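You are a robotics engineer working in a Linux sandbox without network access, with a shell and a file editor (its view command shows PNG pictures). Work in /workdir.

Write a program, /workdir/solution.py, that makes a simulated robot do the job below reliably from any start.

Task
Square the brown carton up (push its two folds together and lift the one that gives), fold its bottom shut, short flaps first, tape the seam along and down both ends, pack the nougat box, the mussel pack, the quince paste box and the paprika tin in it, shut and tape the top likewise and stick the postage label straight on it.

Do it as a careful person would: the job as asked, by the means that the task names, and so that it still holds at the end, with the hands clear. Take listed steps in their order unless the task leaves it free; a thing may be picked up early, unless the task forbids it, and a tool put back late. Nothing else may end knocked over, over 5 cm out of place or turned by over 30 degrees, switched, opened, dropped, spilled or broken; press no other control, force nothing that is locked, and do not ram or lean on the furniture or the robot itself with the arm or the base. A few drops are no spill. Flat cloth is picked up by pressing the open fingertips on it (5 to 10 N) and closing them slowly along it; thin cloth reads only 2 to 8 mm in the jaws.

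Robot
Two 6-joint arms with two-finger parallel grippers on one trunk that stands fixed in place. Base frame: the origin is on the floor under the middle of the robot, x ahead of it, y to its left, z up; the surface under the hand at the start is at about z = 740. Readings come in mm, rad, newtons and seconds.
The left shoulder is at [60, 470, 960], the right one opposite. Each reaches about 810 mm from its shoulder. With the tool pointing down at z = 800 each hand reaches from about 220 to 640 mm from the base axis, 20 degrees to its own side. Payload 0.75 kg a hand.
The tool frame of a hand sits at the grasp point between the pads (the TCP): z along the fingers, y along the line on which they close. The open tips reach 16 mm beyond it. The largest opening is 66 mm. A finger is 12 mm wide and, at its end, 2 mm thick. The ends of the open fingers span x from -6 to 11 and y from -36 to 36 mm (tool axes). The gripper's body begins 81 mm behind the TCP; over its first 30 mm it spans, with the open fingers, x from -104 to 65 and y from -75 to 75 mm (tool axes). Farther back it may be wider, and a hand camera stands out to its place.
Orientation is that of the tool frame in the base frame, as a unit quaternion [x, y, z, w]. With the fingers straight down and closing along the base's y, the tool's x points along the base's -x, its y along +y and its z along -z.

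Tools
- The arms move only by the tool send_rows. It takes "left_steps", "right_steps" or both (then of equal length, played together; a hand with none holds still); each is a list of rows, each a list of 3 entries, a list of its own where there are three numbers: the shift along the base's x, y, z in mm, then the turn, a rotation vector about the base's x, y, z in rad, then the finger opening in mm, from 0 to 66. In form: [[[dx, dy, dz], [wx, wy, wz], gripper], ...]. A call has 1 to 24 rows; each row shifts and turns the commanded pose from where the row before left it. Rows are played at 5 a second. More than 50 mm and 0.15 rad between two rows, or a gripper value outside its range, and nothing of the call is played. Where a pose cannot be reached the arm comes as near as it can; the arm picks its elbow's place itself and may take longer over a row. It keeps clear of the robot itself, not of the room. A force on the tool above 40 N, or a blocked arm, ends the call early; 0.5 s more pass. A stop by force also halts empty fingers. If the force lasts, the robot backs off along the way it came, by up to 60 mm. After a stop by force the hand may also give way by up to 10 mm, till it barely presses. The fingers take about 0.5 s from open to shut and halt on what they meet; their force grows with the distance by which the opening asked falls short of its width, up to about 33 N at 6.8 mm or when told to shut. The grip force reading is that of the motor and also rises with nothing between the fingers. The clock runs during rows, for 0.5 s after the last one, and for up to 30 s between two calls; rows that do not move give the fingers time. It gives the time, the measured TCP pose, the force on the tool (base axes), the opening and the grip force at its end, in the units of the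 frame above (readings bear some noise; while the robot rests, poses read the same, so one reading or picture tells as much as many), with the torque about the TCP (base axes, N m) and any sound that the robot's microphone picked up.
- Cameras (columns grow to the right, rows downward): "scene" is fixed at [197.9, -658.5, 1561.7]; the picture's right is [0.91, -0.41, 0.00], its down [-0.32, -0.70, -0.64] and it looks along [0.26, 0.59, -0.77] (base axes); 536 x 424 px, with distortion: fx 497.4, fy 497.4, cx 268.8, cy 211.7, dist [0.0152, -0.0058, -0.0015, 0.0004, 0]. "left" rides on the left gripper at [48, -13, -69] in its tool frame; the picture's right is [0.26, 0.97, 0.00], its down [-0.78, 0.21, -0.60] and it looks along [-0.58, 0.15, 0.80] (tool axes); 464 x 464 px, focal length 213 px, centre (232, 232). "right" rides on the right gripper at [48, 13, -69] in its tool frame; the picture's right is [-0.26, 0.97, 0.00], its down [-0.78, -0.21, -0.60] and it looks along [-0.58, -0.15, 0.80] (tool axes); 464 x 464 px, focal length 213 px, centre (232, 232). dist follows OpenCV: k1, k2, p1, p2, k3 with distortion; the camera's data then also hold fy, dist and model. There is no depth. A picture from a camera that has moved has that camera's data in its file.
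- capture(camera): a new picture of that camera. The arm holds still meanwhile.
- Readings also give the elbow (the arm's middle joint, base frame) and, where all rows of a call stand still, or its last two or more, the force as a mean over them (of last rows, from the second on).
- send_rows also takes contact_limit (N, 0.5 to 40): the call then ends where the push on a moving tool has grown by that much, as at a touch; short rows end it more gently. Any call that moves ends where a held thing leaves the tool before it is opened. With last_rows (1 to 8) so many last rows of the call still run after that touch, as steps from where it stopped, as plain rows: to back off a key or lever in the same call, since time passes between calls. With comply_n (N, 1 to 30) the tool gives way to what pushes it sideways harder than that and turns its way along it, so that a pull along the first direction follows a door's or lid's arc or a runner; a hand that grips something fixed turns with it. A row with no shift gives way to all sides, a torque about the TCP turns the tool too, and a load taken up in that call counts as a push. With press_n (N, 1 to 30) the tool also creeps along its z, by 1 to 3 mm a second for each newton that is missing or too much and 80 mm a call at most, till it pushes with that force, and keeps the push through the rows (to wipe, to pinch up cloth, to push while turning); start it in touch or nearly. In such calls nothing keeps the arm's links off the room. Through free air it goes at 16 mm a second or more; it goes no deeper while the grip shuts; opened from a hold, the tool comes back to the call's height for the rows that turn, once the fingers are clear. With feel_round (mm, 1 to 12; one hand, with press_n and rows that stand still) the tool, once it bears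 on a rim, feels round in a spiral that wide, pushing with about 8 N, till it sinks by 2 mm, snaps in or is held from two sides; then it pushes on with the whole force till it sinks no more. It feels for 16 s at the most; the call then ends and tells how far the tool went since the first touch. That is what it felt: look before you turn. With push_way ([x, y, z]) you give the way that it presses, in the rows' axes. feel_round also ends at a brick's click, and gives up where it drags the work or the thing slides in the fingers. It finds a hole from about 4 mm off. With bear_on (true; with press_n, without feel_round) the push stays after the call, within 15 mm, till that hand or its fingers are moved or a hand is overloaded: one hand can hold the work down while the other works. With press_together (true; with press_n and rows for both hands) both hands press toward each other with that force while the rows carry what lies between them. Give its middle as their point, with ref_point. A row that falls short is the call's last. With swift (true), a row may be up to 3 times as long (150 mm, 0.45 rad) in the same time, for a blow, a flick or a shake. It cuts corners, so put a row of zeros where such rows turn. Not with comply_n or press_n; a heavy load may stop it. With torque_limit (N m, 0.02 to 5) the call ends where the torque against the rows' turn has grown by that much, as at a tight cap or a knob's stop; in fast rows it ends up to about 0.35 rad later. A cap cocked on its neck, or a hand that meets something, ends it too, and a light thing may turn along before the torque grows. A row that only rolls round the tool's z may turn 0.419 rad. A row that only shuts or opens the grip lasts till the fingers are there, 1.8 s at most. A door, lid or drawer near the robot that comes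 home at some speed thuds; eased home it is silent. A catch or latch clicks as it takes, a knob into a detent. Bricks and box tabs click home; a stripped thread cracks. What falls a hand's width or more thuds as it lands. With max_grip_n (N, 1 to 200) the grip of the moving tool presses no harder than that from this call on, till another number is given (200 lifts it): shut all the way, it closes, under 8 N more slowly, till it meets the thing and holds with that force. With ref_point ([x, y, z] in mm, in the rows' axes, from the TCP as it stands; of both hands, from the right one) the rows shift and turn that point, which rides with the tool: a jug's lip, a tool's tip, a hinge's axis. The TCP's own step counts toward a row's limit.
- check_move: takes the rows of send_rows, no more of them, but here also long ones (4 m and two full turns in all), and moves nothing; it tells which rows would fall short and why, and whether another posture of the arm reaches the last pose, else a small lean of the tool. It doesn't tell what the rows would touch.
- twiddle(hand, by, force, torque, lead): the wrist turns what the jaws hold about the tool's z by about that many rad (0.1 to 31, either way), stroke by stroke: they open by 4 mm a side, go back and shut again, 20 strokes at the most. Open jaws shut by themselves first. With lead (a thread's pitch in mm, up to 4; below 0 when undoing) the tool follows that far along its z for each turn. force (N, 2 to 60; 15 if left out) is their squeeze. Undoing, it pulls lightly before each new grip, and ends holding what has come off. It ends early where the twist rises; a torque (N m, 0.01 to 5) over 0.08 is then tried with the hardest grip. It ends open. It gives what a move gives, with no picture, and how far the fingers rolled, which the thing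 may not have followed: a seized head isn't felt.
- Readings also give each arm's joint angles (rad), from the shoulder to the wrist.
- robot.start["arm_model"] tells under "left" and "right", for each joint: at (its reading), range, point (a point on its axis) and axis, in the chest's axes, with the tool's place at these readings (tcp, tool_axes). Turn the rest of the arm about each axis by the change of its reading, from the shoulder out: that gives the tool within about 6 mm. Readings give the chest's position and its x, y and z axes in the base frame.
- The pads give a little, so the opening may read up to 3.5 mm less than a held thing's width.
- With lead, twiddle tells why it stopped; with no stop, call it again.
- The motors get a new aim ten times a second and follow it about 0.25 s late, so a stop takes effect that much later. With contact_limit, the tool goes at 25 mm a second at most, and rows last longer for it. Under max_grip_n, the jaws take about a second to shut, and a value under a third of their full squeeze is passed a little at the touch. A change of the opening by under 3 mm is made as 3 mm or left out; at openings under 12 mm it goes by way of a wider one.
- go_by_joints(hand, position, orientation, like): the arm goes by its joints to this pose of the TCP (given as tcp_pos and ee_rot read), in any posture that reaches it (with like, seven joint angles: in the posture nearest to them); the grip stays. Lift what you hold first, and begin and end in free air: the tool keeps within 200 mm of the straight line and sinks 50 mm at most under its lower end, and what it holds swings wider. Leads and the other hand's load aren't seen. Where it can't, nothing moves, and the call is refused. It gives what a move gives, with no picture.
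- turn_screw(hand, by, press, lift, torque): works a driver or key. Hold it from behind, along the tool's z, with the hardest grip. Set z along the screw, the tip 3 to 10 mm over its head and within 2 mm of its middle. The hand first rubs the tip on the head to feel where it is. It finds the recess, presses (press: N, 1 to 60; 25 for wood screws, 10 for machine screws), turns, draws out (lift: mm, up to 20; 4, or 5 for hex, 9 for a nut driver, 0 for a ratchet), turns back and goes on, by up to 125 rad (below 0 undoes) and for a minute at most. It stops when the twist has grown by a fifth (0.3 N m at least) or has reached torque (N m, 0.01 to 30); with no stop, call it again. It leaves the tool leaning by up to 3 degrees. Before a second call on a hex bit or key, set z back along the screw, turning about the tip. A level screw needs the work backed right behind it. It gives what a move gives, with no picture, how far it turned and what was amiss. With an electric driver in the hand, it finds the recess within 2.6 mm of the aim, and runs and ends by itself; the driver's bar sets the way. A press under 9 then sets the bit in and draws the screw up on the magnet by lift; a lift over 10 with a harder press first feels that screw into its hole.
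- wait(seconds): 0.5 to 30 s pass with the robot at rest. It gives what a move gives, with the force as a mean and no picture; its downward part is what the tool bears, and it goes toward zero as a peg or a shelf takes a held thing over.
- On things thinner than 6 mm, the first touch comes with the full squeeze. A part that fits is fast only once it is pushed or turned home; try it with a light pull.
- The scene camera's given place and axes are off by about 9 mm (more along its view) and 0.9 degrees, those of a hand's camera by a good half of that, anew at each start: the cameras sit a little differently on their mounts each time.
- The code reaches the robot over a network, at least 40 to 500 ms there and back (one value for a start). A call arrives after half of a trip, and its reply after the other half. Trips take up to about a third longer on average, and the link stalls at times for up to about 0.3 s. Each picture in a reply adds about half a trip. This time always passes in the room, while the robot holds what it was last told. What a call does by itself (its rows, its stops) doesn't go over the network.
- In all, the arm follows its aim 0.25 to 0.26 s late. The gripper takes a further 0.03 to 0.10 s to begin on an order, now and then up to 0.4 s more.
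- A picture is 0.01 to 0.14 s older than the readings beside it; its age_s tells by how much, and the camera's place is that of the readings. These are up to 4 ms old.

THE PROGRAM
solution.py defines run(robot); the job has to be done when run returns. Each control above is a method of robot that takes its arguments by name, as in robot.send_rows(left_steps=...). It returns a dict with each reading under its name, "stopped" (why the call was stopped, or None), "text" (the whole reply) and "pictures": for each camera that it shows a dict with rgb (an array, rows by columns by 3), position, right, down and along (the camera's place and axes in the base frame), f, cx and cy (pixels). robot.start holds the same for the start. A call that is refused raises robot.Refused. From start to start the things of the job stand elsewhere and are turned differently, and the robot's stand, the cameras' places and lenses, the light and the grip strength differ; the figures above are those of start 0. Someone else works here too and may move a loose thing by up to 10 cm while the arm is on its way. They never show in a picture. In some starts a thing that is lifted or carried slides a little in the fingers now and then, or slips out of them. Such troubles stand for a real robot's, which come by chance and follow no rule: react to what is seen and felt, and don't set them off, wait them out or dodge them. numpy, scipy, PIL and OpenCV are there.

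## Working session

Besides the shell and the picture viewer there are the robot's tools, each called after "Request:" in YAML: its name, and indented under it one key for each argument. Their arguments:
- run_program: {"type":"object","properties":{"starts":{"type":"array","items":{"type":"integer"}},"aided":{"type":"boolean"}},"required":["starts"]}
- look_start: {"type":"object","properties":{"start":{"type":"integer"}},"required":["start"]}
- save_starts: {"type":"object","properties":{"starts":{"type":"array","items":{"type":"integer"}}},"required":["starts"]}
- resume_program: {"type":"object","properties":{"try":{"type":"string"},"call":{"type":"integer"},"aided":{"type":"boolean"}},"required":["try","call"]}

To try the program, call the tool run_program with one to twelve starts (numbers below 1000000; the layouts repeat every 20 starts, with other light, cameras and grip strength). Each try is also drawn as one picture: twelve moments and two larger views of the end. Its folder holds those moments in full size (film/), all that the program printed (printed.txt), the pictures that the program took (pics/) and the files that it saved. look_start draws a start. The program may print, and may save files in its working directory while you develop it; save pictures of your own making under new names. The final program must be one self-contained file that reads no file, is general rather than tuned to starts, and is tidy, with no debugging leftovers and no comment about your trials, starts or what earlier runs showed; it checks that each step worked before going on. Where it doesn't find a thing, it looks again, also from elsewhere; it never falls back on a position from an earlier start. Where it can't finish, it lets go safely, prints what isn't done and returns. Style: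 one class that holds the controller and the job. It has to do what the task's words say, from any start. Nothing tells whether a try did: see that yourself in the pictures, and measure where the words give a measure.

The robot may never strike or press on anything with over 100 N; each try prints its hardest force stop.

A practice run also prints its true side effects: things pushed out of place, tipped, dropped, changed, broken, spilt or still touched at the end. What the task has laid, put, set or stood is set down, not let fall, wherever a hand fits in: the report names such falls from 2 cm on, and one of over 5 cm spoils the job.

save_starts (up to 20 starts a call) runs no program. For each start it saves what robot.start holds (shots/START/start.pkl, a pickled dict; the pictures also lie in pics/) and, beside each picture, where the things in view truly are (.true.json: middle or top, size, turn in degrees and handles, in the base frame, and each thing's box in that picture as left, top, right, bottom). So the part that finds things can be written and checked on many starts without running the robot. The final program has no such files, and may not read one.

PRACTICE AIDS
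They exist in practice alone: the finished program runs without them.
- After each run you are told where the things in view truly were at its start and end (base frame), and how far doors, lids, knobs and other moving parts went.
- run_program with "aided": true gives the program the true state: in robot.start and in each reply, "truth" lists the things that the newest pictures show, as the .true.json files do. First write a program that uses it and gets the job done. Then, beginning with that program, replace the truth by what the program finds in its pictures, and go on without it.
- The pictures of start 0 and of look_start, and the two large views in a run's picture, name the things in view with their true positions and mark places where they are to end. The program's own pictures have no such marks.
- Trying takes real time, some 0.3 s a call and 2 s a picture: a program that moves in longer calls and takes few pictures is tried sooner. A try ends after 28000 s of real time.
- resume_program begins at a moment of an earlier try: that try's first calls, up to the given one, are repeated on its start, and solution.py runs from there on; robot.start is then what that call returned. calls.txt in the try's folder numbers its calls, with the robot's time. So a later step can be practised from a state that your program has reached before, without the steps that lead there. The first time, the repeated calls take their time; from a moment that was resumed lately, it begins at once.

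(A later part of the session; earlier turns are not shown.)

```bash
cd /workdir && cat src/50_square.py
```

```text
    # ------------------------------------------------------------------ squaring the carton up

    def plan_open(self, flat):
        """The left tips stop one fold and later its wall; a tip of the right hand pushes the other fold and lifts it."""
        along, across, _ = flat.rot.T
        fold = flat.pos * [1, 1, 0] + self.table * Z - ((LENGTH + WIDTH) / 2 + 10) * along
        tilt, aside, side, roll = grid([21, 25, 29], np.arange(-40, 41, 10), [-36, -18, 0, 18, 36], [0, 180])
        rot, raised = (frame(np.outer(np.tan(np.radians(lean)), along) + np.outer(np.tan(np.radians(aside)), across) - Z,
                             x=along) @ spin(Z, roll) for lean in (tilt, tilt * 0 + 33))
        left_side = np.outer(side, across)
        low = touching(fold + left_side, -along, rot) + touching(np.zeros(3), Z, rot) + rot @ TIP
        early, late, right_side, roll = grid([12, 18, 24], [25, 35, 45], [-36, 0, 36], [0, 180])
        left, right, cost = [], [], 0.0

        def pad(ahead, height, part):
            tool = frame(tilted(early + part * (late - early), heading(-along)), y=along)
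            point = fold + ahead * along + np.outer(right_side, across) + height * Z
            right.append((point - tool @ (TIP + OPEN / 2 * Y), tool @ spin(Z, roll)))

        for ahead, height in ((377, 45), (377, 0), (352, 0)):
            left.append((low + height * Z, rot))
            pad(ahead, height, 0)
        for angle, push, climb in ((13, 3, 0), (35, 3, 0), (55, 6, 0), (70, 6, 22), (85, 6, 42), (100, 6, 58), (85, 3, 58),
                                   (70, 0, 58), (52, -4, 58)):
            carton = self.opened(flat, angle)
            w = wall(carton, LEFT)
            point = w.middle + left_side + BOARD * w.out + (WIDTH / 2 - climb) * w.along
            left.append((touching(point, w.out, raised), raised) if climb else (low, rot))
            cost = np.maximum(cost, crowding("left", *left[-1], carton))
            way = vec(LENGTH + WIDTH * np.cos(np.radians(angle)), WIDTH * np.sin(np.radians(angle)))
            pad(*(way - push * unit(way) - (0, 5)), np.clip((angle - 14) / 50, 0, 1))
        left.append((left[-1][0] + 70 * Z - 30 * along, raised))
        pad(LENGTH + 135, 185, 1)
        cost = cost + np.abs(tilt - 25) / 4 + np.abs(aside) / 15 + np.abs(side) / 30
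        limits = dict(want=12, least=0, touch=("table", "board"), ignore=("carton",))
        return [self.choose("left", *stacked(left), cost, opening=0, **limits),
                self.choose("right", *stacked(right), np.abs(early - 18) / 6 + np.abs(late - 35) / 15 + np.abs(right_side) / 30,
                            **limits)]

    def opened(self, flat, angle=54.0):
        """The carton as it should lie once it is opened."""
        back = 10 + WIDTH / 2 * (1 - np.cos(np.radians(angle)))
        return set_on(changed(flat, pos=flat.pos - back * flat.rot[:, 0], angle=angle), self.table)

    def buckle(self, strokes, along):
        """Squeezes the folds together and lifts one; tells whether the carton gave. If not, the hands go back."""
        def squeeze(force):
            return {hand: -force * SIDE[hand] * along for hand in SIDE}

        def span():
            return norm(self.tip("left") - self.tip("right"))

        self.trace(strokes, [2], 4)
        self.press(squeeze(6))
        flat = span()
        self.trace(strokes, [3], 6, pushes=squeeze(12))
        self.press(squeeze(21), 6)
        self.trace(strokes, [4], 7, pushes=squeeze(5))
        if span() < flat - 8:
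            return True
        self.trace(strokes, [2], 10, pushes=squeeze(0))
        return False

    def open_up(self):
        flat, strokes = self.carton, self.plan_open(self.carton)
        (left, right), along = strokes, flat.rot[:, 0]
        self.set_about(*strokes)
        self.point["right"] = TIP + OPEN / 2 * Y * np.sign(along @ right.rot[1] @ Y)
        self.glide({s.hand: [(s.pos[1] + 10 * Z, s.rot[1]), (s.pos[1] - 6 * Z, s.rot[1])] for s in strokes}, 7)
        for stroke in strokes:
            stroke.pos[:, 2] += self.pose(stroke.hand)[0][2] - stroke.pos[1, 2]
        for higher in (8.5, -2, 4, -5.5):
            right.pos[:, 2] += higher
            self.trace(strokes, [1])
            self.settle("right", tolerance=0.8)
            if self.buckle(strokes, along):
                break
        else:
            self.trace(strokes, [1, 0])
            raise RuntimeError("the carton did not open")
        self.trace(strokes, [5], 7, pushes=dict.fromkeys(SIDE, np.zeros(3)))
        self.trace(strokes, range(6, 9), 7)
        self.call("wait", seconds=3)
        self.trace(strokes, range(9, 12), 7)
        self.believe(self.opened(flat))
        self.trace(strokes, [12])
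        self.point["right"] = TIP
        self.see_carton(shear=30)

    def plan_stand(self, lying, target):
        """The right hand lifts the upper flap of the near end until the carton stands on its far end."""
        along = lying.rot[:, 0]
        far = flap(target, TOP, FRONT)
        pivot = far.hinge + FLAP * far.way
        side, skew, bend, roll = grid([-60, -30, 0, 30], np.arange(-75, 76, 15), [0, 10, 20, 30], [0, 180])
        start = turned(target, spin(along, 90), pivot)

        def pinch(carton, bend):
            f = flap(carton, BOTTOM, BACK, 0)
            rot = spin(f.along, bend)
            return (f.hinge + rot @ (f.way * (FLAP - 10) + f.out * BOARD / 2) + np.outer(side, f.along),
                    rot @ astride(f, skew, roll))

        pos, rot = pinch(lying, 0 * bend)[0], pinch(lying, bend)[1]
        path = [(pos - 45 * rot[..., 2], rot), (pos, rot), pinch(lying, bend)]
        for angle in (15, 30, 45, 60, 75, 90):
            carton = turned(target, spin(along, 90 - angle), pivot)
            carton.pos = carton.pos + (lying.pos - start.pos) * max(1 - angle / 60, 0) + 10 * Z * (angle < 60)
            path.append(pinch(carton, bend * max(1 - angle / 45, 0)))
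        path.append((path[-1][0] - 45 * path[-1][1][..., 2], path[-1][1]))
        cost = crowding("right", *path[1], lying) + crowding("right", *path[-2], target)
        cost += bend / 12 + np.abs(skew) / 50 + np.abs(side + 15) / 50
        return [self.choose("right", *stacked(path), cost, opening=44, ignore=("carton",))]

    def stood(self, lying):
        carton = set_on(turned(lying, spin(lying.rot[:, 0], -90)), self.table)
        return changed(carton, pos=carton.pos + X * (np.clip(carton.pos[0], self.table_edge + 120, 420) - carton.pos[0]))

    def stand_up(self):
        target = self.stood(self.carton)
        stroke, = self.plan_stand(self.carton, target)
        self.set_about(stroke)
        self.trace([stroke], [1], 15)
        self.trace([stroke], [2], 5, grips={"right": 14})
        self.pinch_flap()
        self.trace([stroke], range(3, 9), 15)
        self.believe(target)
        self.set_grip("right", 36)
        self.trace([stroke], [9])
        self.see_carton(shear=30)

    def plan_bend(self, carton):
        """The right hand holds the back wall by its flap while the left one pushes the folds well past square."""
        angles = [carton.angle] * 2 + list(np.linspace(carton.angle, 150, 7)[1:]) + [115, 90, 72, 72]
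        side, skew, roll = grid([-40, -20, 0, 20], [-30, -15, 0, 15, 30, 45], [0, 180])
        tilt, aside, left_roll = grid([40, 50, 60], [-30, -15, 0, 15, 30], [0, 180])
        right, left, right_cost, left_cost = [], [], 0.0, 0.0
        for j, angle in enumerate(angles):
            there, off = changed(carton, angle=angle), 45 * (j in (0, len(angles) - 1))
            f = flap(there, BOTTOM, BACK, 0)
            rot = astride(f, skew, roll)
            right.append((f.hinge + f.way * (FLAP - 16) + f.out * BOARD / 2 + np.outer(side, f.along)
                          - off * rot[..., 2], rot))
            f = flap(there, BOTTOM, LEFT, 0)
            rot = frame(tilted(tilt, heading(carton.rot[:, 0] - f.out) + aside), x=-Z) @ spin(Z, left_roll)
            point = f.hinge + 35 * f.way + 36 * f.along + f.out * (BOARD + 10 * (j < 2 or j > 9)) + off * (Z + 0.4 * f.out)
            left.append((touching(point, f.out, rot), rot))
            if j in (1, 4, 7):
                right_cost = np.maximum(right_cost, crowding("right", *right[-1], there))
                left_cost = np.maximum(left_cost, crowding("left", *left[-1], there))
        right = self.choose("right", *stacked(right), right_cost + np.abs(skew - 10) / 30 + np.abs(side + 20) / 40,
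                            opening=36, ignore=("carton",))
        left = self.choose("left", *stacked(left), left_cost + np.abs(tilt - 50) / 15 + np.abs(aside) / 30,
                           opening=0, ignore=("carton",))
        return self.kept_apart([right, left], 1, 4, 7)

    def bend_square(self):
        strokes = self.plan_bend(self.carton)
        self.set_about(*strokes)
        self.trace(strokes, [1], 15)
        self.pinch_flap()
        self.trace(strokes, range(2, 8), 8)
        self.call("wait", seconds=5)
        self.trace(strokes, range(8, 11), 10)
        self.believe(changed(self.carton, angle=76.0))
        self.set_grip("right", 36)
        self.trace(strokes, [11])
        self.see_carton(shear=20, loose=[BOTTOM])

    def square_up(self):
        def whole_plan(flat):
            lying = self.opened(flat)
            return self.plan_open(flat) + self.plan_stand(lying, self.stood(lying))

        for _ in range(12):
            if self.carton.angle < 20 and self.carton.rot[2, 2] > 0.9:
                self.bring(whole_plan, self.drag, (420, -230, -75), (45, 70, 20))
                self.attempt(self.open_up)
            elif self.carton.rot[2, 1] > -0.9:
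                self.attempt(self.stand_up)
            elif self.carton.angle < 68:
                self.bring(self.plan_bend, self.carry, (*self.carton.pos[:2], heading(self.carton.rot[:, 0])))
                self.attempt(self.bend_square)
            else:
                return
        raise RuntimeError("the carton does not stand square")
```

```bash
cd /workdir && cat src/60_shut.py
```

```text
    # ------------------------------------------------------------------ shutting and taping an end

    def plan_crease(self, carton, index):
        """One finger sweeps a short flap in; then both pinch it against its wall, so that it stays down."""
        end = upper_end(carton)
        upright, start = flap(carton, end, index, 0), min(carton.flaps[end, index], 50)
        axis = np.cross(upright.way, -upright.out)
        side, skew, late_skew, roll = grid([-15, 0, 15], [-20, 0, 20], [-30, -15, 0, 15, 30], [0, 180])
        path, gaps = [], []

        def add(point, tilt, gap, skew, flank=0):
            rot, normal = spin(axis, tilt) @ astride(upright, skew, roll), spin(axis, tilt) @ upright.out
            across = gap / 2 + 0.37 * flank + 2 * (flank > 0)
            path.append((point + np.outer(side, upright.along) + across * normal - (TIP[2] - flank) * rot[..., 2], rot))
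            gaps.append(gap)

        for more, least, above, outside in ((0, -90, 45, 6), (0, -90, 10, 6), (10, 12, -8, 0), (20, 30, -8, 0),
                                            (22, 48, -6, 0), (24, 60, -4, 0)):
            f = flap(carton, end, index, max(start + more, least))
            add(f.hinge + BOARD * f.out + FLAP * f.way + above * Z + outside * upright.out, 42, OPEN, skew, 22)
        for angle, tilt, part, spare in ((75, 28, 0, 30), (90, 10, 0.3, 30), (105, -8, 0.7, 30), (122, -20, 1, 12),
                                         (137, -25, 1, 3), (152 if end == BOTTOM else 148, -25, 1, 0)):
            f = flap(carton, end, index, angle)
            point = f.hinge + BOARD * f.out + (50 if angle < 100 else 46) * f.way
            gap = ((upright.hinge - point) @ upright.out + BOARD + spare) / np.cos(np.radians(tilt))
            add(point - 3 * Z * (angle < 110), tilt, min(OPEN, gap), skew + part * (late_skew - skew))
        for above, tilt in ((-5, -15), (25, -8), (85, -8)):
            add(upright.hinge - 40 * upright.out + above * Z, tilt, OPEN, late_skew)
        pos, rot = stacked(path)
        stroke = self.choose("right", pos, rot, (np.abs(skew) + np.abs(late_skew)) / 20 + np.abs(side) / 30, 14, -5,
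                             opening=55, ignore=(f"carton flap {end}{index}",), touch=("carton wall",))
        return changed(stroke, gaps=gaps, opening=OPEN)

    def crease(self, index):
        stroke, end = self.plan_crease(self.carton, index), upper_end(self.carton)
        self.set_about(stroke)
        self.trace([stroke], [1])
        self.settle("right")
        self.trace([stroke], range(2, 9), 8)
        for j in (9, 10, 11):
            self.trace([stroke], [j], 8, grips={"right": stroke.gaps[j]})
        self.call("wait", seconds=4)
        self.trace([stroke], [12], 10, grips={"right": OPEN})
        self.trace([stroke], [13, 14])
        before = self.carton
        self.see_carton(changed(folded(before, end, {index: 88}), angle=88.0), loose=[end], shear=9 * (before.angle < 85))

    def plan_fold(self, carton):
        """Both hands lay the long flaps down together; the left one then goes on to hold them at the seam."""
        end, (top, ahead, left), strokes = upper_end(carton), lid(carton), []
        for hand, tilts, turns, best in (("left", [45, 52, 60, 68], [0, 15, 30], 60), ("right", [35, 45, 55], [-30, -15, 0], 45)):
            index, inward = long_sides(carton)[hand], heading(SIDE[hand] * left)
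            rot, tilt, azimuth, _ = tool_options(tilts, inward + vec(*turns))
            start = min(carton.flaps[end, index], 60)
            pos = [on_flap(flap(carton, end, index, angle), 1, rot) - 4 * Z * (angle == 90)
                   for angle in np.r_[start - 20, start - 20, np.linspace(start, 90, 10)]]
            pos[0] = pos[0] - 50 * rot[..., 2] + 20 * Z
            if hand == "left":
                pos.append(pos[-1] + 15 * Z)
                pos += [touching(top - 50 * ahead + aside * left + above * Z, Z, rot)
                        for aside, above in ((-18, 15), (-18, 0), (-18, 17), (52, 17), (52, 0), (80, 60))]
            else:
                pos.append(pos[-1] + 90 * Z - 40 * left)
            strokes.append(self.choose(hand, np.stack(pos, 1), rot[:, None], np.abs(tilt - best) / 10 + np.abs(azimuth - inward) / 40,
                                       12, 0, opening=0, ignore=(f"carton flap {end}",), touch=("carton wall",)))
        return strokes

    def fold_and_hold(self):
        """Shuts the long flaps and leaves the left hand bearing on them; gives that hand's stroke."""
        end, (left, right) = upper_end(self.carton), self.plan_fold(self.carton)
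        self.set_about(right, left)
        self.trace([left, right], [1], 20)
        self.trace([left, right], range(2, 12), 10)
        self.trace([left], [12, 13, 14], 12)
        self.press({"left": -15 * Z})
        self.believe(changed(folded(self.carton, end, dict.fromkeys(range(4), 90)), angle=90.0))
        self.trace([right], [12])
        carton = self.see_carton(loose=[end], hands=["right"])
        if carton.flaps[end, [FRONT, BACK]].min() < 72:
            raise RuntimeError("the long flaps did not shut")
        self.believe(folded(carton, end, dict.fromkeys(range(4), 90)))
        return left

    def plan_gun(self):
        place = self.things["gun"].place
        aside, rot = vec(0, 2, -2, 4, -4, 6, -6), spin(Z, place[3])
        pos = place[:3] + rot @ GUN_GRIP + np.array([(-20, 0, 100), (-20, 0, 40), (0, 0, 0), (0, 0, 20), (0, 0, 120)])
        return self.choose("right", pos[None], (spin(Z, aside) @ rot @ gun_hold())[:, None], np.abs(aside) / 2, least=-20,
                           opening=60, touch=("gun", "board of gun"))

    def take_gun(self):
        self.grasp("gun", self.approach("gun", self.plan_gun), 22, 200, gun_load())
        self.point["right"] = (ROLLER - GUN_GRIP) @ gun_hold()

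    def plan_tape(self, carton):
        marks = [(HALF_LONG + 40, 40, 0), (HALF_LONG + 30, -58, 0), (HALF_LONG + 12, 0, 0), (30, 12, 15), (-10, 12, 28),
                 (-40, 12, 42), (-70, 12, 50), (-HALF_LONG, 12, 58), (-HALF_LONG - 24, -55, 58), (-HALF_LONG - 12, -55, 46),
                 (-HALF_LONG - 35, -50, 35)]
        pos, rot = (np.array([column]) for column in zip(*(gun_pose(carton, *mark) for mark in marks)))
        load, self.load["right"] = self.load["right"], gun_load()
        try:
            return self.choose("right", pos, rot, least=-5, opening=22, ignore=("carton", "gun"))
        finally:
            self.load["right"] = load

    def roll_to(self, *marks, step=8.0, push=None):
        """Moves the gun's roller through marks along the seam, above the lid and of lean; gives what was heard."""
        self.heard = ""
        self.glide({"right": [gun_pose(self.carton, *mark) for mark in marks]}, step,
                   pushes=None if push is None else {"right": -push * Z})
        return self.heard

    def meet_wall(self, way, height, lean):
        """Brings the roller to an end wall until tape is heard coming off; gives where along the seam that is."""
        for off in range(14, -20, -4):
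            if "rip" in self.roll_to((way * (HALF_LONG + off), height, lean)):
                break
        self.roll_to((way * (HALF_LONG + off - 3), height, lean))
        return way * (HALF_LONG + off - 3)

    def lay_tape(self, holding):
        """Rolls the tape up the far wall, along the seam and down the near wall, and cuts it there."""
        edge, down = HALF_LONG, -56
        self.begin(self.plan_tape(self.carton), busy=("left",))
        self.roll_to((edge + 30, down, 0), step=20)
        self.settle("right")
        wall_at = self.meet_wall(1, down, 0)
        self.roll_to((wall_at, -2, 0), (edge + 14, 6, 0), (edge + 12, 20, 2), (edge, 26, 4), (edge - 10, 22, 5))
        self.roll_to((edge - 10, 9, 5), step=4, push=6)
        self.roll_to((30, 9, 15), step=12)
        self.press({"left": np.zeros(3)}, 2)
        self.trace([holding], [15, 16, 17], 12)
        self.press({"left": -15 * Z}, 2)
        self.roll_to((-10, 9, 28), (-40, 9, 42), (8 - edge, 9, 58), step=12, push=5)
        self.roll_to((4 - edge, 16, 58), push=0)
        self.roll_to((-edge - 14, 18, 58), (-edge - 24, 4, 58), (-edge - 22, -14, 58))
        wall_at = self.meet_wall(-1, -14, 58)
        for deeper in (0, 4, 8):
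            self.roll_to((wall_at + deeper, down, 58))
            if "snap" in self.roll_to(*[(wall_at + deeper, down, lean) for lean in (54, 50, 46, 43, 39, 35)]):
                break
        self.roll_to((-edge - 35, -50, 38))
        self.press({"left": np.zeros(3)}, 2)
        self.trace([holding], [18])
        self.shift("right", vec(-10, 0, 110))

    def tape_cover(self):
        """The shares of the seam's halves and of the tops of the end walls that show tape."""
        top, ahead, left = lid(self.carton)
        shares = []
        for way in (1, -1):
            view = self.peek("right", top + way * HALF_LONG * ahead, heading(way * ahead - 0.7 * left), 40, 200)
            for line in (top + np.outer(way * np.linspace(5, HALF_LONG - 8, 8), ahead),
                         top + way * HALF_LONG * ahead - np.outer(np.linspace(16, 34, 4), Z)):
                pixels = project(view, line + np.outer([-6, 0, 6, -58, 58], left)[:, None])
                known, warmth = sample(view.clear, pixels) > 0.99, sample(view.tone, pixels)[..., 2]
                card = np.median(warmth[3:][known[3:]]) if known[3:].any() else COLOURS["card"][0][2]
                shares.append((warmth[:3][known[:3]] > card + 0.15).mean() if known[:3].any() else 1.0)
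        return shares

    def seal(self):
        holding = self.fold_and_hold()
        for tries_left in (2, 1, 0):
            try:
                self.take_gun()
                break
            except RuntimeError:
                if not tries_left or not self.push["left"].any():
                    raise
                self.withdraw("right")
        self.lay_tape(holding)
        self.put_back("right")
        self.see_carton()
        if min(self.tape_cover()) < 0.6:
            raise RuntimeError("the tape does not reach down both ends")
        self.sealed.add(upper_end(self.carton))

    def shut(self, end):
        """Folds an end shut, short flaps first, and tapes it."""
        def whole_plan(carton):
            down = folded(changed(carton, angle=90.0), end, {LEFT: 88, RIGHT: 88})
            self.imagine(down)
            strokes = [self.plan_tape(down), *self.plan_fold(down)]
            strokes += [self.plan_crease(folded(down, end, {index: 0}), index) for index in (RIGHT, LEFT)]
            return strokes + (self.plan_turn(folded(down, end, dict.fromkeys(range(4), 90))) if end == BOTTOM else [])

        self.bring(whole_plan, self.carry, (375, -165, -20))
        for _ in range(10):
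            flaps = self.carton.flaps[end]
            if flaps[[FRONT, BACK]].max() > 25:
                self.attempt(self.seal)
            elif self.strain(whole_plan, self.carton) == np.inf:
                self.bring(whole_plan, self.carry, (375, -165, -20))
            elif flaps[[RIGHT, LEFT]].min() < 78:
                self.attempt(self.crease, RIGHT if flaps[RIGHT] < 78 else LEFT)
            else:
                self.attempt(self.seal)
            if end in self.sealed:
                return
        raise RuntimeError("the end is not shut and taped")

    # ------------------------------------------------------------------ turning the carton over

    def plan_turn(self, carton):
        """The hands squeeze the long walls; the right one rolls the carton over about the left one's tip."""
        across = carton.rot[:, 2] * np.sign(carton.rot[1, 2])
        ahead, first = np.cross(across, Z), 0 if carton.rot[2, 1] < -0.7 else 90
        ways = [-1, 1] if first == 0 else [np.sign(np.cross(carton.rot[:, 1], Z) @ across)]
        middle = carton.pos + 8 * carton.rot[:, 1]
        marks = [(middle + 60 * Z, 30, first), (middle, 12, first), (middle, 0, first)]
        for angle in range(first, 181, 15):
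            rolled = set_on(turned(carton, spin(across, ways[0] * (angle - first))), self.table + 12)
            height = max((rolled.pos + 8 * rolled.rot[:, 1])[2], self.table + 138 * (angle == 90))
            marks.append((middle * [1, 1, 0] + height * Z, 0, angle))
        low = marks[-1][0] - 13 * Z
        marks += [(low, 0, 180), (low, 25, 180), (low + 40 * Z, 40, 180)]
        rot, tilt, azimuth, _ = tool_options([35, 45, 55, 65], heading(-across) + vec(-15, 0, 15, 30))
        pos = np.stack([touching(centre + (HALF_WIDE + off) * across, across, rot) for centre, off, _ in marks], 1)
        left = self.choose("left", pos, rot[:, None], np.abs(tilt - 55) / 10 + np.abs(azimuth - heading(-across)) / 30,
                           opening=0, ignore=("carton",))
        early, late, aside, way, roll = grid([15, 25, 35], [25, 35, 45], [-20, 0, 20], ways, [0, 180])
        path = []
        for centre, off, angle in marks:
            tips = spin(across, way * angle) @ ahead
            dip = np.tan(np.radians((early if angle < 90 else late) * abs(np.cos(np.radians(angle)))))
            fingers = across - np.outer(dip, Z) + np.outer(np.tan(np.radians(aside * np.sin(np.radians(angle)))), ahead)
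            rot = frame(fingers - tips * (fingers * tips).sum(-1, keepdims=True), y=tips) @ spin(Z, roll)
            path.append((touching(centre - (HALF_WIDE + off) * across, -across, rot, OPEN), rot))
        pos, rot = stacked(path)
        right = self.choose("right", pos, rot, (early + late + np.abs(aside)) / 20, ignore=("carton",))
        return [left, changed(right, axis=across * way[right.index], angle=180 - first)]

    def roll_over(self):
        start, strokes = self.carton, self.plan_turn(self.carton)
        across, last = start.rot[:, 2] * np.sign(start.rot[1, 2]), len(strokes[0].pos) - 1
        self.set_about(*strokes)
        self.trace(strokes, [1])
        self.settle(*SIDE)
        self.trace(strokes, [2], 5)
        self.press({hand: 18 * SIDE[hand] * across for hand in SIDE})
        for stroke in strokes:
            stroke.pos += across * ((self.pose(stroke.hand)[0] - self.goal(stroke.hand)[0]) @ across)
        for j in range(3, last - 1):
            self.trace(strokes, [j], 12)
            if sum(SIDE[h] * (self.pose(h)[0] - self.goal(h)[0]) @ across for h in SIDE) > 22:
                self.press({hand: np.zeros(3) for hand in SIDE})
                self.glide({h: [(self.goal(h)[0] - 30 * SIDE[h] * across, self.goal(h)[1])] for h in SIDE})
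                raise RuntimeError("the carton slid from the hands")
        self.believe(set_on(turned(start, spin(strokes[1].axis, strokes[1].angle)), self.table))
        self.press({hand: np.zeros(3) for hand in SIDE})
        self.trace(strokes, [last - 1, last])
        self.see_carton(loose=[TOP])

    def turn_over(self):
        for _ in range(5):
            if self.carton.rot[2, 1] > 0.9:
                return
            if self.strain(self.plan_turn, self.carton) == np.inf:
                self.bring(self.plan_turn, self.shove, (375, -165, -10))
            self.attempt(self.roll_over)
        raise RuntimeError("the carton does not stand on its bottom")
```

```bash
cd /workdir && cat src/70_pack.py src/80_label.py src/90_job.py; cat dry.py; cat dryall.sh
```

```text
    # ------------------------------------------------------------------ packing

    def plan_spread(self, carton):
        """Each hand bends a long flap outward, so that a hand fits in."""
        strokes = []
        for hand, index in long_sides(carton).items():
            inward, start = SIDE[hand] * lid(carton)[2], np.clip(carton.flaps[TOP, index], -30, 25)
            rot, tilt, _, roll = tool_options([15, 22, 30, 38, 46], heading(inward) + np.arange(-75, 76, 15))
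            across = np.degrees(np.arctan2(rot[..., 2] @ inward, -rot[:, 2, 2]))
            pos = [on_flap(flap(carton, TOP, index, angle), -1, rot)
                   for angle in np.r_[start + 15, start + 15, np.linspace(start, -95, 7)]]
            pos = [pos[0] + 50 * Z, *pos[1:], pos[-1] + 60 * Z - 15 * inward, pos[-1] + 110 * Z]
            cost = np.where(across < 39, (tilt + across) / 20 + 2 * (roll == 0), np.inf)
            strokes.append(self.choose(hand, np.stack(pos, 1), rot[:, None], cost, 12, 0, opening=0,
                                       ignore=(f"carton flap {TOP}{index}",)))
        return self.kept_apart(strokes, 1)

    def spread(self):
        strokes = self.plan_spread(self.carton)
        self.set_about(*strokes)
        self.trace(strokes, [1], 20)
        self.trace(strokes, range(2, 9), 10)
        self.call("wait", seconds=3)
        self.believe(folded(self.carton, TOP, {FRONT: -52, BACK: -52}))
        self.trace(strokes, [9, 10], 15)
        self.see_carton(loose=[TOP])

    def size_of(self, name):
        return 2 * self.things[name].shape.boxes[0].half

    def plan_move(self, hand, name, place, grips, there, turning, heights):
        """Takes a thing at its place by one of some grips, and sets it down there, turned so, from some heights."""
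        pos, rot, cost = grips
        end = there + (turning @ pos[..., None])[..., 0]
        path = [(end + height, turning @ rot) for height in heights]
        if place is not None:
            path = [(placed(pos, place) + z * Z, spin(Z, place[3]) @ rot) for z in (85, 25, 0, 15, 70)] + path
        width = self.size_of(name)[1]
        stroke = self.choose(hand, *stacked(path), cost, 12, -4,
                             leap=[] if place is None else [4], opening=min(width + 10, OPEN),
                             touch=(name, "table", "board", f"carton flap {BOTTOM}"))
        return changed(stroke, grip=(pos[stroke.index], rot[stroke.index]), opening=min(width + 22, OPEN))

    def plan_pack(self, carton, name, hand, place=None):
        """Things at the ends go in leaning about their inner lower edge, to keep the hand off the short flaps."""
        (_, ahead, left), size, way = lid(carton), self.size_of(name), np.sign(SLOTS[name][0])
        pos, rot, cost = box_grips(size, [-16, -8, 0, 8, 16], [-16, -8, 0, 8, 16])
        i, lean, yaw = grid(np.arange(len(pos)), [12, 16, 20, 24] if way else [0], [0, 180])
        leaning, half = spin(left, -way * lean), way * size[1] / 2 * ahead
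        return self.plan_move(hand, name, place, (pos[i], rot[i], cost[i] + lean / 8),
                              self.slot(carton, name)[:3] - half + leaning @ half,
                              leaning @ spin(Z, heading(left) + yaw),
                              [z * Z - way * inward * ahead for z, inward in ((195, 8), (110, 8), (30, 4), (0, 0))])

    def plan_relay(self, name, spot):
        grips = box_grips(self.size_of(name), [-40, -25, -12, 0, 12, 25, 40], [0])
        i, yaw = grid(np.arange(len(grips[0])), [0, 180])
        return self.plan_move("left", name, self.things[name].place, [column[i] for column in grips], spot[:3],
                              spin(Z, spot[3] + yaw), np.outer([70, 35, 12, -2], Z))

    def slot(self, carton, name):
        """The place of a thing in the carton."""
        _, ahead, left = lid(carton)
        x, y, _ = carton.pos + SLOTS[name][0] * ahead + SLOTS[name][1] * left
        return vec(x, y, self.table + 2 * BOARD, heading(left))

    def meeting_spots(self):
        """Spots of the table where the left hand could leave a thing for the right one, and how bad each is."""
        points = plane(np.arange(max(self.table_edge + 45, 240), 560, 15), np.arange(-260, 260, 15), self.table).reshape(-1, 3)
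        bad = sum(np.maximum(norm((points - shoulder(hand))[:, :2]) - reach, 0) / 15
                  for hand, reach in (("left", 610), ("right", 560)))
        for height, wanted in ((20, 80), (70, 80), (110, 110), (150, 110)):
            room = [box_distance(b, points + height * Z) for name, b in self.world.items()
                    if not name.startswith(("table", "board"))]
            bad = bad + np.maximum(wanted - np.min(room, 0), 0) / 15
        rim = np.abs(self.on_board(points))
        return points, bad + np.maximum(35 - rim, 0) / 3

    def on_board(self, points):
        """How far points lie within the rim of the goods' board, seen from above."""
        board = self.world["board of goods"]
        return -box_distance(changed(board, half=board.half + 1000 * Z), points)

    def meeting_spot(self, name):
        """The place where the left hand best leaves a thing for the right one."""
        points, bad = self.meeting_spots()
        i, yaw = grid(np.argsort(bad)[:120], np.arange(0, 180, 15))
        places = np.column_stack([points[i], yaw])
        corners = self.on_board(placed(self.things[name].shape.edges[:, :3], places))
        places[:, 2] += TRAY * (corners.min(-1) > 0)
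        order = np.argsort(bad[i] + self.rng.random(len(i)))
        best, least = None, np.inf
        for count, place in enumerate(places[order][((corners.min(-1) > 0) | (corners.max(-1) < -8))[order]][:150]):
            if count > 25 and least < np.inf:
                break
            room = self.room_for(placed(self.things[name].shape.edges[:, :3], place) + 12 * Z)
            with suppress(RuntimeError):
                strain = self.plan_relay(name, place).strain + self.plan_pack(self.carton, name, "right", place).strain
                if room > 15 and strain < least:
                    best, least = place, strain
        if best is None:
            raise RuntimeError(f"there is no spot to pass the {name} on")
        return best

    def move_good(self, name, plan, place):
        stroke, size = self.approach(name, plan), self.size_of(name)
        hand, (pos, rot) = stroke.hand, stroke.grip
        self.grasp(name, stroke, size[1], 15, fill(box((size[2] / 2 * Z - pos) @ rot, size, rot.T), 12))
        self.travel(hand, stroke.q[5], pace=0.8)
        for j, step in ((6, 20), (7, 12)):
            self.trace([stroke], [j], step)
            self.settle(hand)
        self.trace([stroke], [8], 6)
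        self.let_go(hand, min(size[1] + 10, OPEN))
        self.note(name, self.things[name].shape, place)
        self.trace([stroke], [7, 6, 5], 15)
        if self.spot(name, [self.snapshot(hand)]) is None:
            self.find_again(name)

    def pack_good(self, name):
        """Takes a thing to the carton, or to where the hand that reaches into the carton can take it."""
        def plan(hand):
            return self.plan_pack(self.carton, name, hand, self.things[name].place)

        strains = {}
        for hand in SIDE:
            with suppress(RuntimeError):
                strains[hand] = plan(hand).strain
        hand = min(strains, key=strains.get, default=None)
        if hand and (strains[hand] < 12 or self.things[name].place[1] < 60):
            self.move_good(name, lambda: plan(hand), self.slot(self.carton, name))
            self.see_carton(loose=[TOP], hands=[hand])
        else:
            spot = self.meeting_spot(name)
            self.move_good(name, lambda: self.plan_relay(name, spot), spot)

    def packed(self, name):
        return (np.abs((self.things[name].place[:3] - self.carton.pos) @ self.carton.rot[:, ::2])
                < (LENGTH / 2, WIDTH / 2)).all()

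    def pack(self):
        def whole_plan(carton):
            strokes = [self.plan_pack(carton, name, "right") for name in list(GOODS)[:2]]
            return strokes + [Record(strain=2 * self.meeting_spots()[1].min())]

        for _ in range(3):
            if self.carton.flaps[TOP, [FRONT, BACK]].max() > -30:
                self.bring(self.plan_spread, self.carry, (380, -150, -20))
                self.attempt(self.spread)
        if not self.inside:
            self.bring(whole_plan, self.carry, (380, -280, -10), (35, 70, 15))
        for name in [name for name in GOODS if name not in self.inside]:
            for _ in range(8):
                if not self.packed(name):
                    self.attempt(self.pack_good, name)
            if not self.packed(name):
                raise RuntimeError(f"the {name} is not in the carton")
            self.inside.append(name)
            del self.world[name]
            self.imagine(self.carton)
    # ------------------------------------------------------------------ labelling

    def plan_label(self, carton):
        """Pinches a corner of the label's free end and lays it lengthwise on a long flap, hanging end first."""
        (top, ahead, left), place = lid(carton), self.things["label"].place
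        azimuth, roll, yaw = grid([-75, -68, -60, 60, 68, 75], [0, 180], [0, 180])
        rot, side = frame(tilted(65, azimuth), y=Z) @ spin(Z, roll), np.outer(-np.sign(azimuth), Y)
        corner = (13 - LABEL[0] / 2) * X + (LABEL[1] / 2 - 15) * side
        back, pos = -unit(rot[..., 2] * [1, 1, 0]), corner - rot @ TIP
        path = [(placed(pos + off, place), spin(Z, place[3]) @ rot) for off in
                (60 * back + 35 * Z, 32 * back, 0, 10 * Z - 15 * X, 130 * Z - 30 * X)]
        turning = spin(Z, heading(ahead) + yaw)
        offs = [z * Z - inward * unit(corner) for z, inward in ((120, 16), (85, 16), (65, 16), (45, 10), (25, 4), (10, 1), (0, 0))]
        path += [(top + 3 * Z + (turning @ (pos + 31 * side + off)[..., None])[..., 0], turning @ rot)
                 for off in offs + [35 * back + 2 * Z, 65 * back + 60 * Z]]
        pos, rot = stacked(path)
        strokes = []
        for hand in SIDE:
            with suppress(RuntimeError):
                strokes.append(self.choose(hand, pos, rot, (75 - np.abs(azimuth)) / 10, 8, -5, leap=[4], opening=20,
                                           ignore=("label",), touch=("carton",)))
        if not strokes:
            raise RuntimeError("no hand can take the label to the carton")
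        stroke = min(strokes, key=lambda stroke: stroke.strain)
        middle = top + 31 * turning[stroke.index] @ side[stroke.index]
        return changed(stroke, opening=26, place=vec(*middle, heading(ahead) + yaw[stroke.index]))

    def lay_label(self):
        stroke = self.approach("label", lambda: self.plan_label(self.carton))
        hand, (place, rot) = stroke.hand, (self.things["label"].place, stroke.rot[2])
        hanging = box((place[:3] - 35 * Z - stroke.pos[2]) @ rot, (90, LABEL[1], 70), rot.T @ spin(Z, place[3]))
        self.grasp("label", stroke, 0, 200, fill(hanging, 20))
        self.travel(hand, stroke.q[5], pace=0.4)
        self.settle(hand)
        self.trace([stroke], range(6, 12), 6)
        self.let_go(hand, 12)
        self.trace([stroke], [12], 5)
        self.trace([stroke], [13])
        self.things["label"] = Record(shape=label_shape("card"), place=stroke.place)
        self.see_carton()
        self.find_again("label")

    def plan_smooth(self):
        """A fingertip rubs the label from its middle to each end, along three lines."""
        place = self.things["label"].place
        marks = [(x * end, y, z) for y in (0, -27, 27) for end in (1, -1) for x, z in ((0, 20), (0, 0), (50, 0), (50, 20))]
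        points = placed(np.array([(0, 0, 70)] + marks + [(0, 0, 70)], float), place)
        rot, tilt, _, _ = tool_options([10, 25, 40], place[3] + vec(-90, 90))
        pos = np.stack([touching(point, Z, rot) for point in points], 1)
        return self.choose("right", pos, rot[:, None], tilt / 20, opening=0, touch=("carton", "label"))

    def smooth(self):
        stroke = self.plan_smooth()
        self.begin(stroke)
        for j in range(1, len(stroke.pos) - 1, 4):
            self.trace([stroke], [j])
            self.trace([stroke], [j + 1], 8, pushes={"right": -4 * Z})
            self.trace([stroke], [j + 2], 10)
            self.trace([stroke], [j + 3], pushes={"right": np.zeros(3)})
        self.trace([stroke], [-1])

    def labelled(self):
        off = np.abs((self.things["label"].place[:3] - self.carton.pos) @ self.carton.rot[:, ::2])
        return (off < (HALF_LONG, HALF_WIDE)).all()

    def stick_label(self):
        for _ in range(4):
            if not self.labelled():
                self.bring(lambda carton: [self.plan_label(carton)], self.shove, (370, -130, -10), (35, 60, 15))
                self.attempt(self.lay_label)
        if not self.labelled():
            raise RuntimeError("the label is not on the carton")
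        self.attempt(self.smooth)
        if abs(wrap(self.things["label"].place[3] - heading(lid(self.carton)[1]), 180)) > 8:
            raise RuntimeError("the label sits askew")
    # ------------------------------------------------------------------ the job

    def steps(self):
        return {"looking over the table": self.survey,
                "squaring the carton up": self.square_up,
                "shutting and taping its bottom": lambda: self.shut(BOTTOM),
                "turning it over": self.turn_over,
                "packing it": self.pack,
                "shutting and taping its top": lambda: self.shut(TOP),
                "sticking the label on": self.stick_label}

    def work(self):
        steps = self.steps()
        try:
            for name in list(steps):
                steps[name]()
                del steps[name]
        except self.troubles as trouble:
            print(f"Stopped, as {trouble}. Not done: {', '.join(steps)}.")
        self.free_hands()
        for hand in SIDE:
            with suppress(*self.troubles):
                self.rest(hand)


def run(robot):
    Packer(robot).work()
exec(open('/workdir/dev.py').read())
class Fake:
    class Refused(Exception): pass
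    def __init__(s,n): s.start=pickle.load(open('/workdir/shots/%d/start.pkl'%n,'rb'))
class Dry(Dev):
    rows=0
    def call(s,name,**kw):
        s.n+=1; r=dict(s.now); r['stopped']=None
        k=max([len(v) for n,v in kw.items() if n.endswith('_steps')]+[0]); r['t']+=k/5+.8+kw.get('seconds',0)+3*(name=='go_by_joints')
        for h in SIDE:
            p,R=forward(h,s.aim[h]); r[h+'_tcp_pos']=p.tolist(); r[h+'_ee_rot']=Rotation.from_matrix(R).as_quat().tolist(); r[h+'_joint angles']=np.insert(s.aim[h],2,0).tolist()
            r[h+'_finger_gap']=max(s.grip[h],s.width.get(h,0))
        s.now=r; s.heard+='rip snap'; return r
    width={}
    def grasp(s,name,stroke,width,*a):
        s.width={stroke.hand:width}; Packer.grasp(s,name,stroke,width,*a)
    def unload(s,h): s.width={}; return Packer.unload(s,h)
    def snapshot(s,c): s.call('capture'); return None
    def ck(s,name=''): say('CK',name,'t %.0f'%s.now['t'],'cpu %.0f'%(time.process_time()-s.t0))
    def match_carton(s,guesses,views,**f): return changed(guesses[0],score=1)
    def spot(s,n,views): s.note(n,s.things[n].shape,s.things[n].place); return 0
    def check_carton(s,views): pass
    def pinch_flap(s): s.set_grip("right",0)
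    def buckle(s,*a): Packer.buckle(s,*a); return True
    def see_flat(s): s.look(vec(*s.carton.pos[:2],s.table),0,distance=340); return True
    def tape_cover(s):
        top, ahead, left = lid(s.carton)
        for way in (1,-1): s.peek("right", top + way * HALF_LONG * ahead, heading(way * ahead - 0.7 * left), 40, 200)
        return [1]
    def survey(s):
        s.__dict__.update(pickle.load(open('/workdir/v/map%d.pkl'%s.layout,'rb'))); s.homes={}
        for h in SIDE: s.restart(h); s.rest(h)
    def attempt(s,step,*a):
        s.ck(step.__name__+' '+' '.join(str(x) if not isinstance(x,Record) else I(x.pos[:2]) for x in a)); step(*a)
if __name__=='__main__':
    _log=sys.stdout
    for n in map(int,sys.argv[1:]):
        say('######## layout',n); d=Dry(Fake(n)); d.layout=n; d.t0=time.process_time()
        try: d.work()
        except Exception: say(traceback.format_exc())
        say('end t %.0f calls %d cpu %.0f'%(d.now['t'],d.n,time.process_time()-d.t0))
#!/bin/bash
export OMP_NUM_THREADS=1 OPENBLAS_NUM_THREADS=1
cd /workdir; echo ${@:-$(seq 0 19)} | tr ' ' '\n' | xargs -P2 -I{} sh -c 'timeout 400 python3 dry.py {} > v/dry{}.txt 2>&1'
for n in ${@:-$(seq 0 19)}; do echo "$n: $(grep -h 'GAVE UP\|Error\|^end' v/dry$n.txt | cut -c1-150 | tr '\n' ' ') | $(grep -h '  place' v/dry$n.txt | awk '{printf "%s,%s,%s:%s  ",$2,$3,$4,$6}')"; done
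```

```bash
cd /workdir; timeout 570 ./dryall.sh
```

```text
0: GAVE UP there is no spot to pass the quince paste box on @ meeting_spot:2177 < pack_good:2209 < pack:2230 end t 639 calls 323 cpu 50  | 419,-284,-61:3.5  382,-253,-68:0.7  367,-207,-19:9.1  353,-177,-4:4.6  393,-342,-0:8.9  
1: GAVE UP the carton cannot be moved there @ reach_toward:1536 < carry:1587 < bring:1518 < pack:2223 end t 450 calls 227 cpu 31  | 465,-244,-63:1.1  431,-228,-73:0.3  376,-199,-15:6.7  360,-120,-12:2.9  
2: GAVE UP there is no room to work on the carton @ best_place:1509 < bring:1514 < stick_label:2305 end t 950 calls 470 cpu 64  | 460,-206,-80:1.1  449,-223,-76:0.2  343,-186,-7:3.5  381,-115,-21:2.9  389,-276,-18:8.0  388,-130,-25:1.3  
3: GAVE UP no clear way for the right arm @ route:1064 < travel:1118 < begin:1136 < set_about:1383 < stand_up:1748 end t 85 calls 41 cpu 15  | 458,-227,-80:1.9  
4: GAVE UP the hands would meet @ kept_apart:1014 < plan_spread:2091 < spread:2094 < pack:2224 end t 569 calls 311 cpu 32  | 423,-178,83:3.1  406,-127,86:0.7  352,-147,-17:4.0  358,-112,-15:2.9  
5: GAVE UP there is no room to work on the carton @ best_place:1509 < bring:1514 < shut:2000 < <lambda>:2318 end t 159 calls 73 cpu 45  | 433,-292,-37:6.5  396,-252,-80:0.2  
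6: GAVE UP the carton cannot be moved there @ reach_toward:1536 < carry:1587 < bring:1518 < pack:2223 end t 476 calls 242 cpu 29  | 496,-159,-82:1.2  433,-140,-88:0.7  377,-182,-16:5.2  374,-111,-20:2.9  
7: end t 1060 calls 538 cpu 58  | 424,-250,-69:2.0  421,-241,-77:0.2  368,-195,-14:6.0  379,-151,-6:3.9  397,-307,-18:8.0  399,-181,-24:3.1  347,-201,8:4.0  
8: GAVE UP the carton cannot be moved there @ reach_toward:1536 < carry:1587 < bring:1518 < pack:2223 end t 452 calls 227 cpu 30  | 472,-223,-72:1.3  431,-239,-82:0.2  375,-174,-20:5.2  382,-109,-17:2.9  
9: GAVE UP the carton cannot be moved there @ reach_toward:1536 < carry:1587 < bring:1518 < pack:2223 end t 462 calls 229 cpu 29  | 470,-201,-73:1.2  419,-182,-77:0.8  378,-181,-16:5.1  380,-97,-21:2.9  
10: GAVE UP there is no spot to pass the quince paste box on @ meeting_spot:2177 < pack_good:2209 < pack:2230 end t 625 calls 313 cpu 51  | 337,-345,-88:11.7  308,-289,-87:0.2  333,-213,-8:4.7  318,-216,-10:6.2  417,-262,-18:25.7  
11: GAVE UP the right hand cannot get there @ choose:1006 < plan_gun:1901 < approach:1368 < take_gun:1905 < seal:1978 end t 288 calls 141 cpu 25  | 407,-206,-85:13.9  429,-205,-89:0.2  411,-165,-23:22.3  
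12: GAVE UP the hands would meet @ kept_apart:1014 < plan_spread:2091 < spread:2094 < pack:2224 end t 576 calls 312 cpu 26  | 495,-213,-68:1.0  422,-190,-70:0.8  410,-187,-24:11.0  415,-109,-32:4.3  
13: end t 1046 calls 519 cpu 62  | 429,-239,-57:3.4  397,-177,-64:0.8  377,-156,-23:5.9  380,-151,-17:4.6  415,-342,-15:7.9  396,-182,-21:3.0  371,-140,-14:1.8  
14: end t 1093 calls 554 cpu 60  | 461,-178,-74:1.7  387,-157,-74:0.8  351,-168,-11:4.0  368,-106,-20:2.9  367,-238,1:7.8  390,-162,-27:2.5  342,-113,-0:3.1  
15: end t 1050 calls 534 cpu 56  | 480,-167,83:3.5  408,-103,76:0.2  413,-180,-26:11.5  427,-141,-28:5.1  412,-253,-9:8.0  414,-132,-28:2.7  426,-55,-27:1.6  
16: GAVE UP the carton cannot be moved there @ reach_toward:1536 < carry:1587 < bring:1518 < pack:2223 end t 498 calls 257 cpu 51  | 419,-304,-68:4.6  433,-235,-76:0.4  367,-221,-17:19.5  360,-175,-11:5.0  
17: GAVE UP the carton cannot be moved there @ reach_toward:1536 < carry:1587 < bring:1518 < pack:2223 end t 457 calls 228 cpu 31  | 427,-205,-63:3.5  393,-175,-63:0.8  392,-193,-27:6.7  382,-119,-24:2.9  
18: end t 1108 calls 543 cpu 66  | 412,-293,-65:2.1  385,-259,-74:0.7  352,-192,-7:9.3  346,-171,-10:4.2  383,-355,-11:8.9  392,-197,-23:3.6  383,-200,15:6.9  
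19: GAVE UP no clear way for the right arm @ route:1064 < travel:1118 < begin:1136 < set_about:1383 < stand_up:1748 end t 86 calls 41 cpu 14  | 420,-316,-82:5.6  
```

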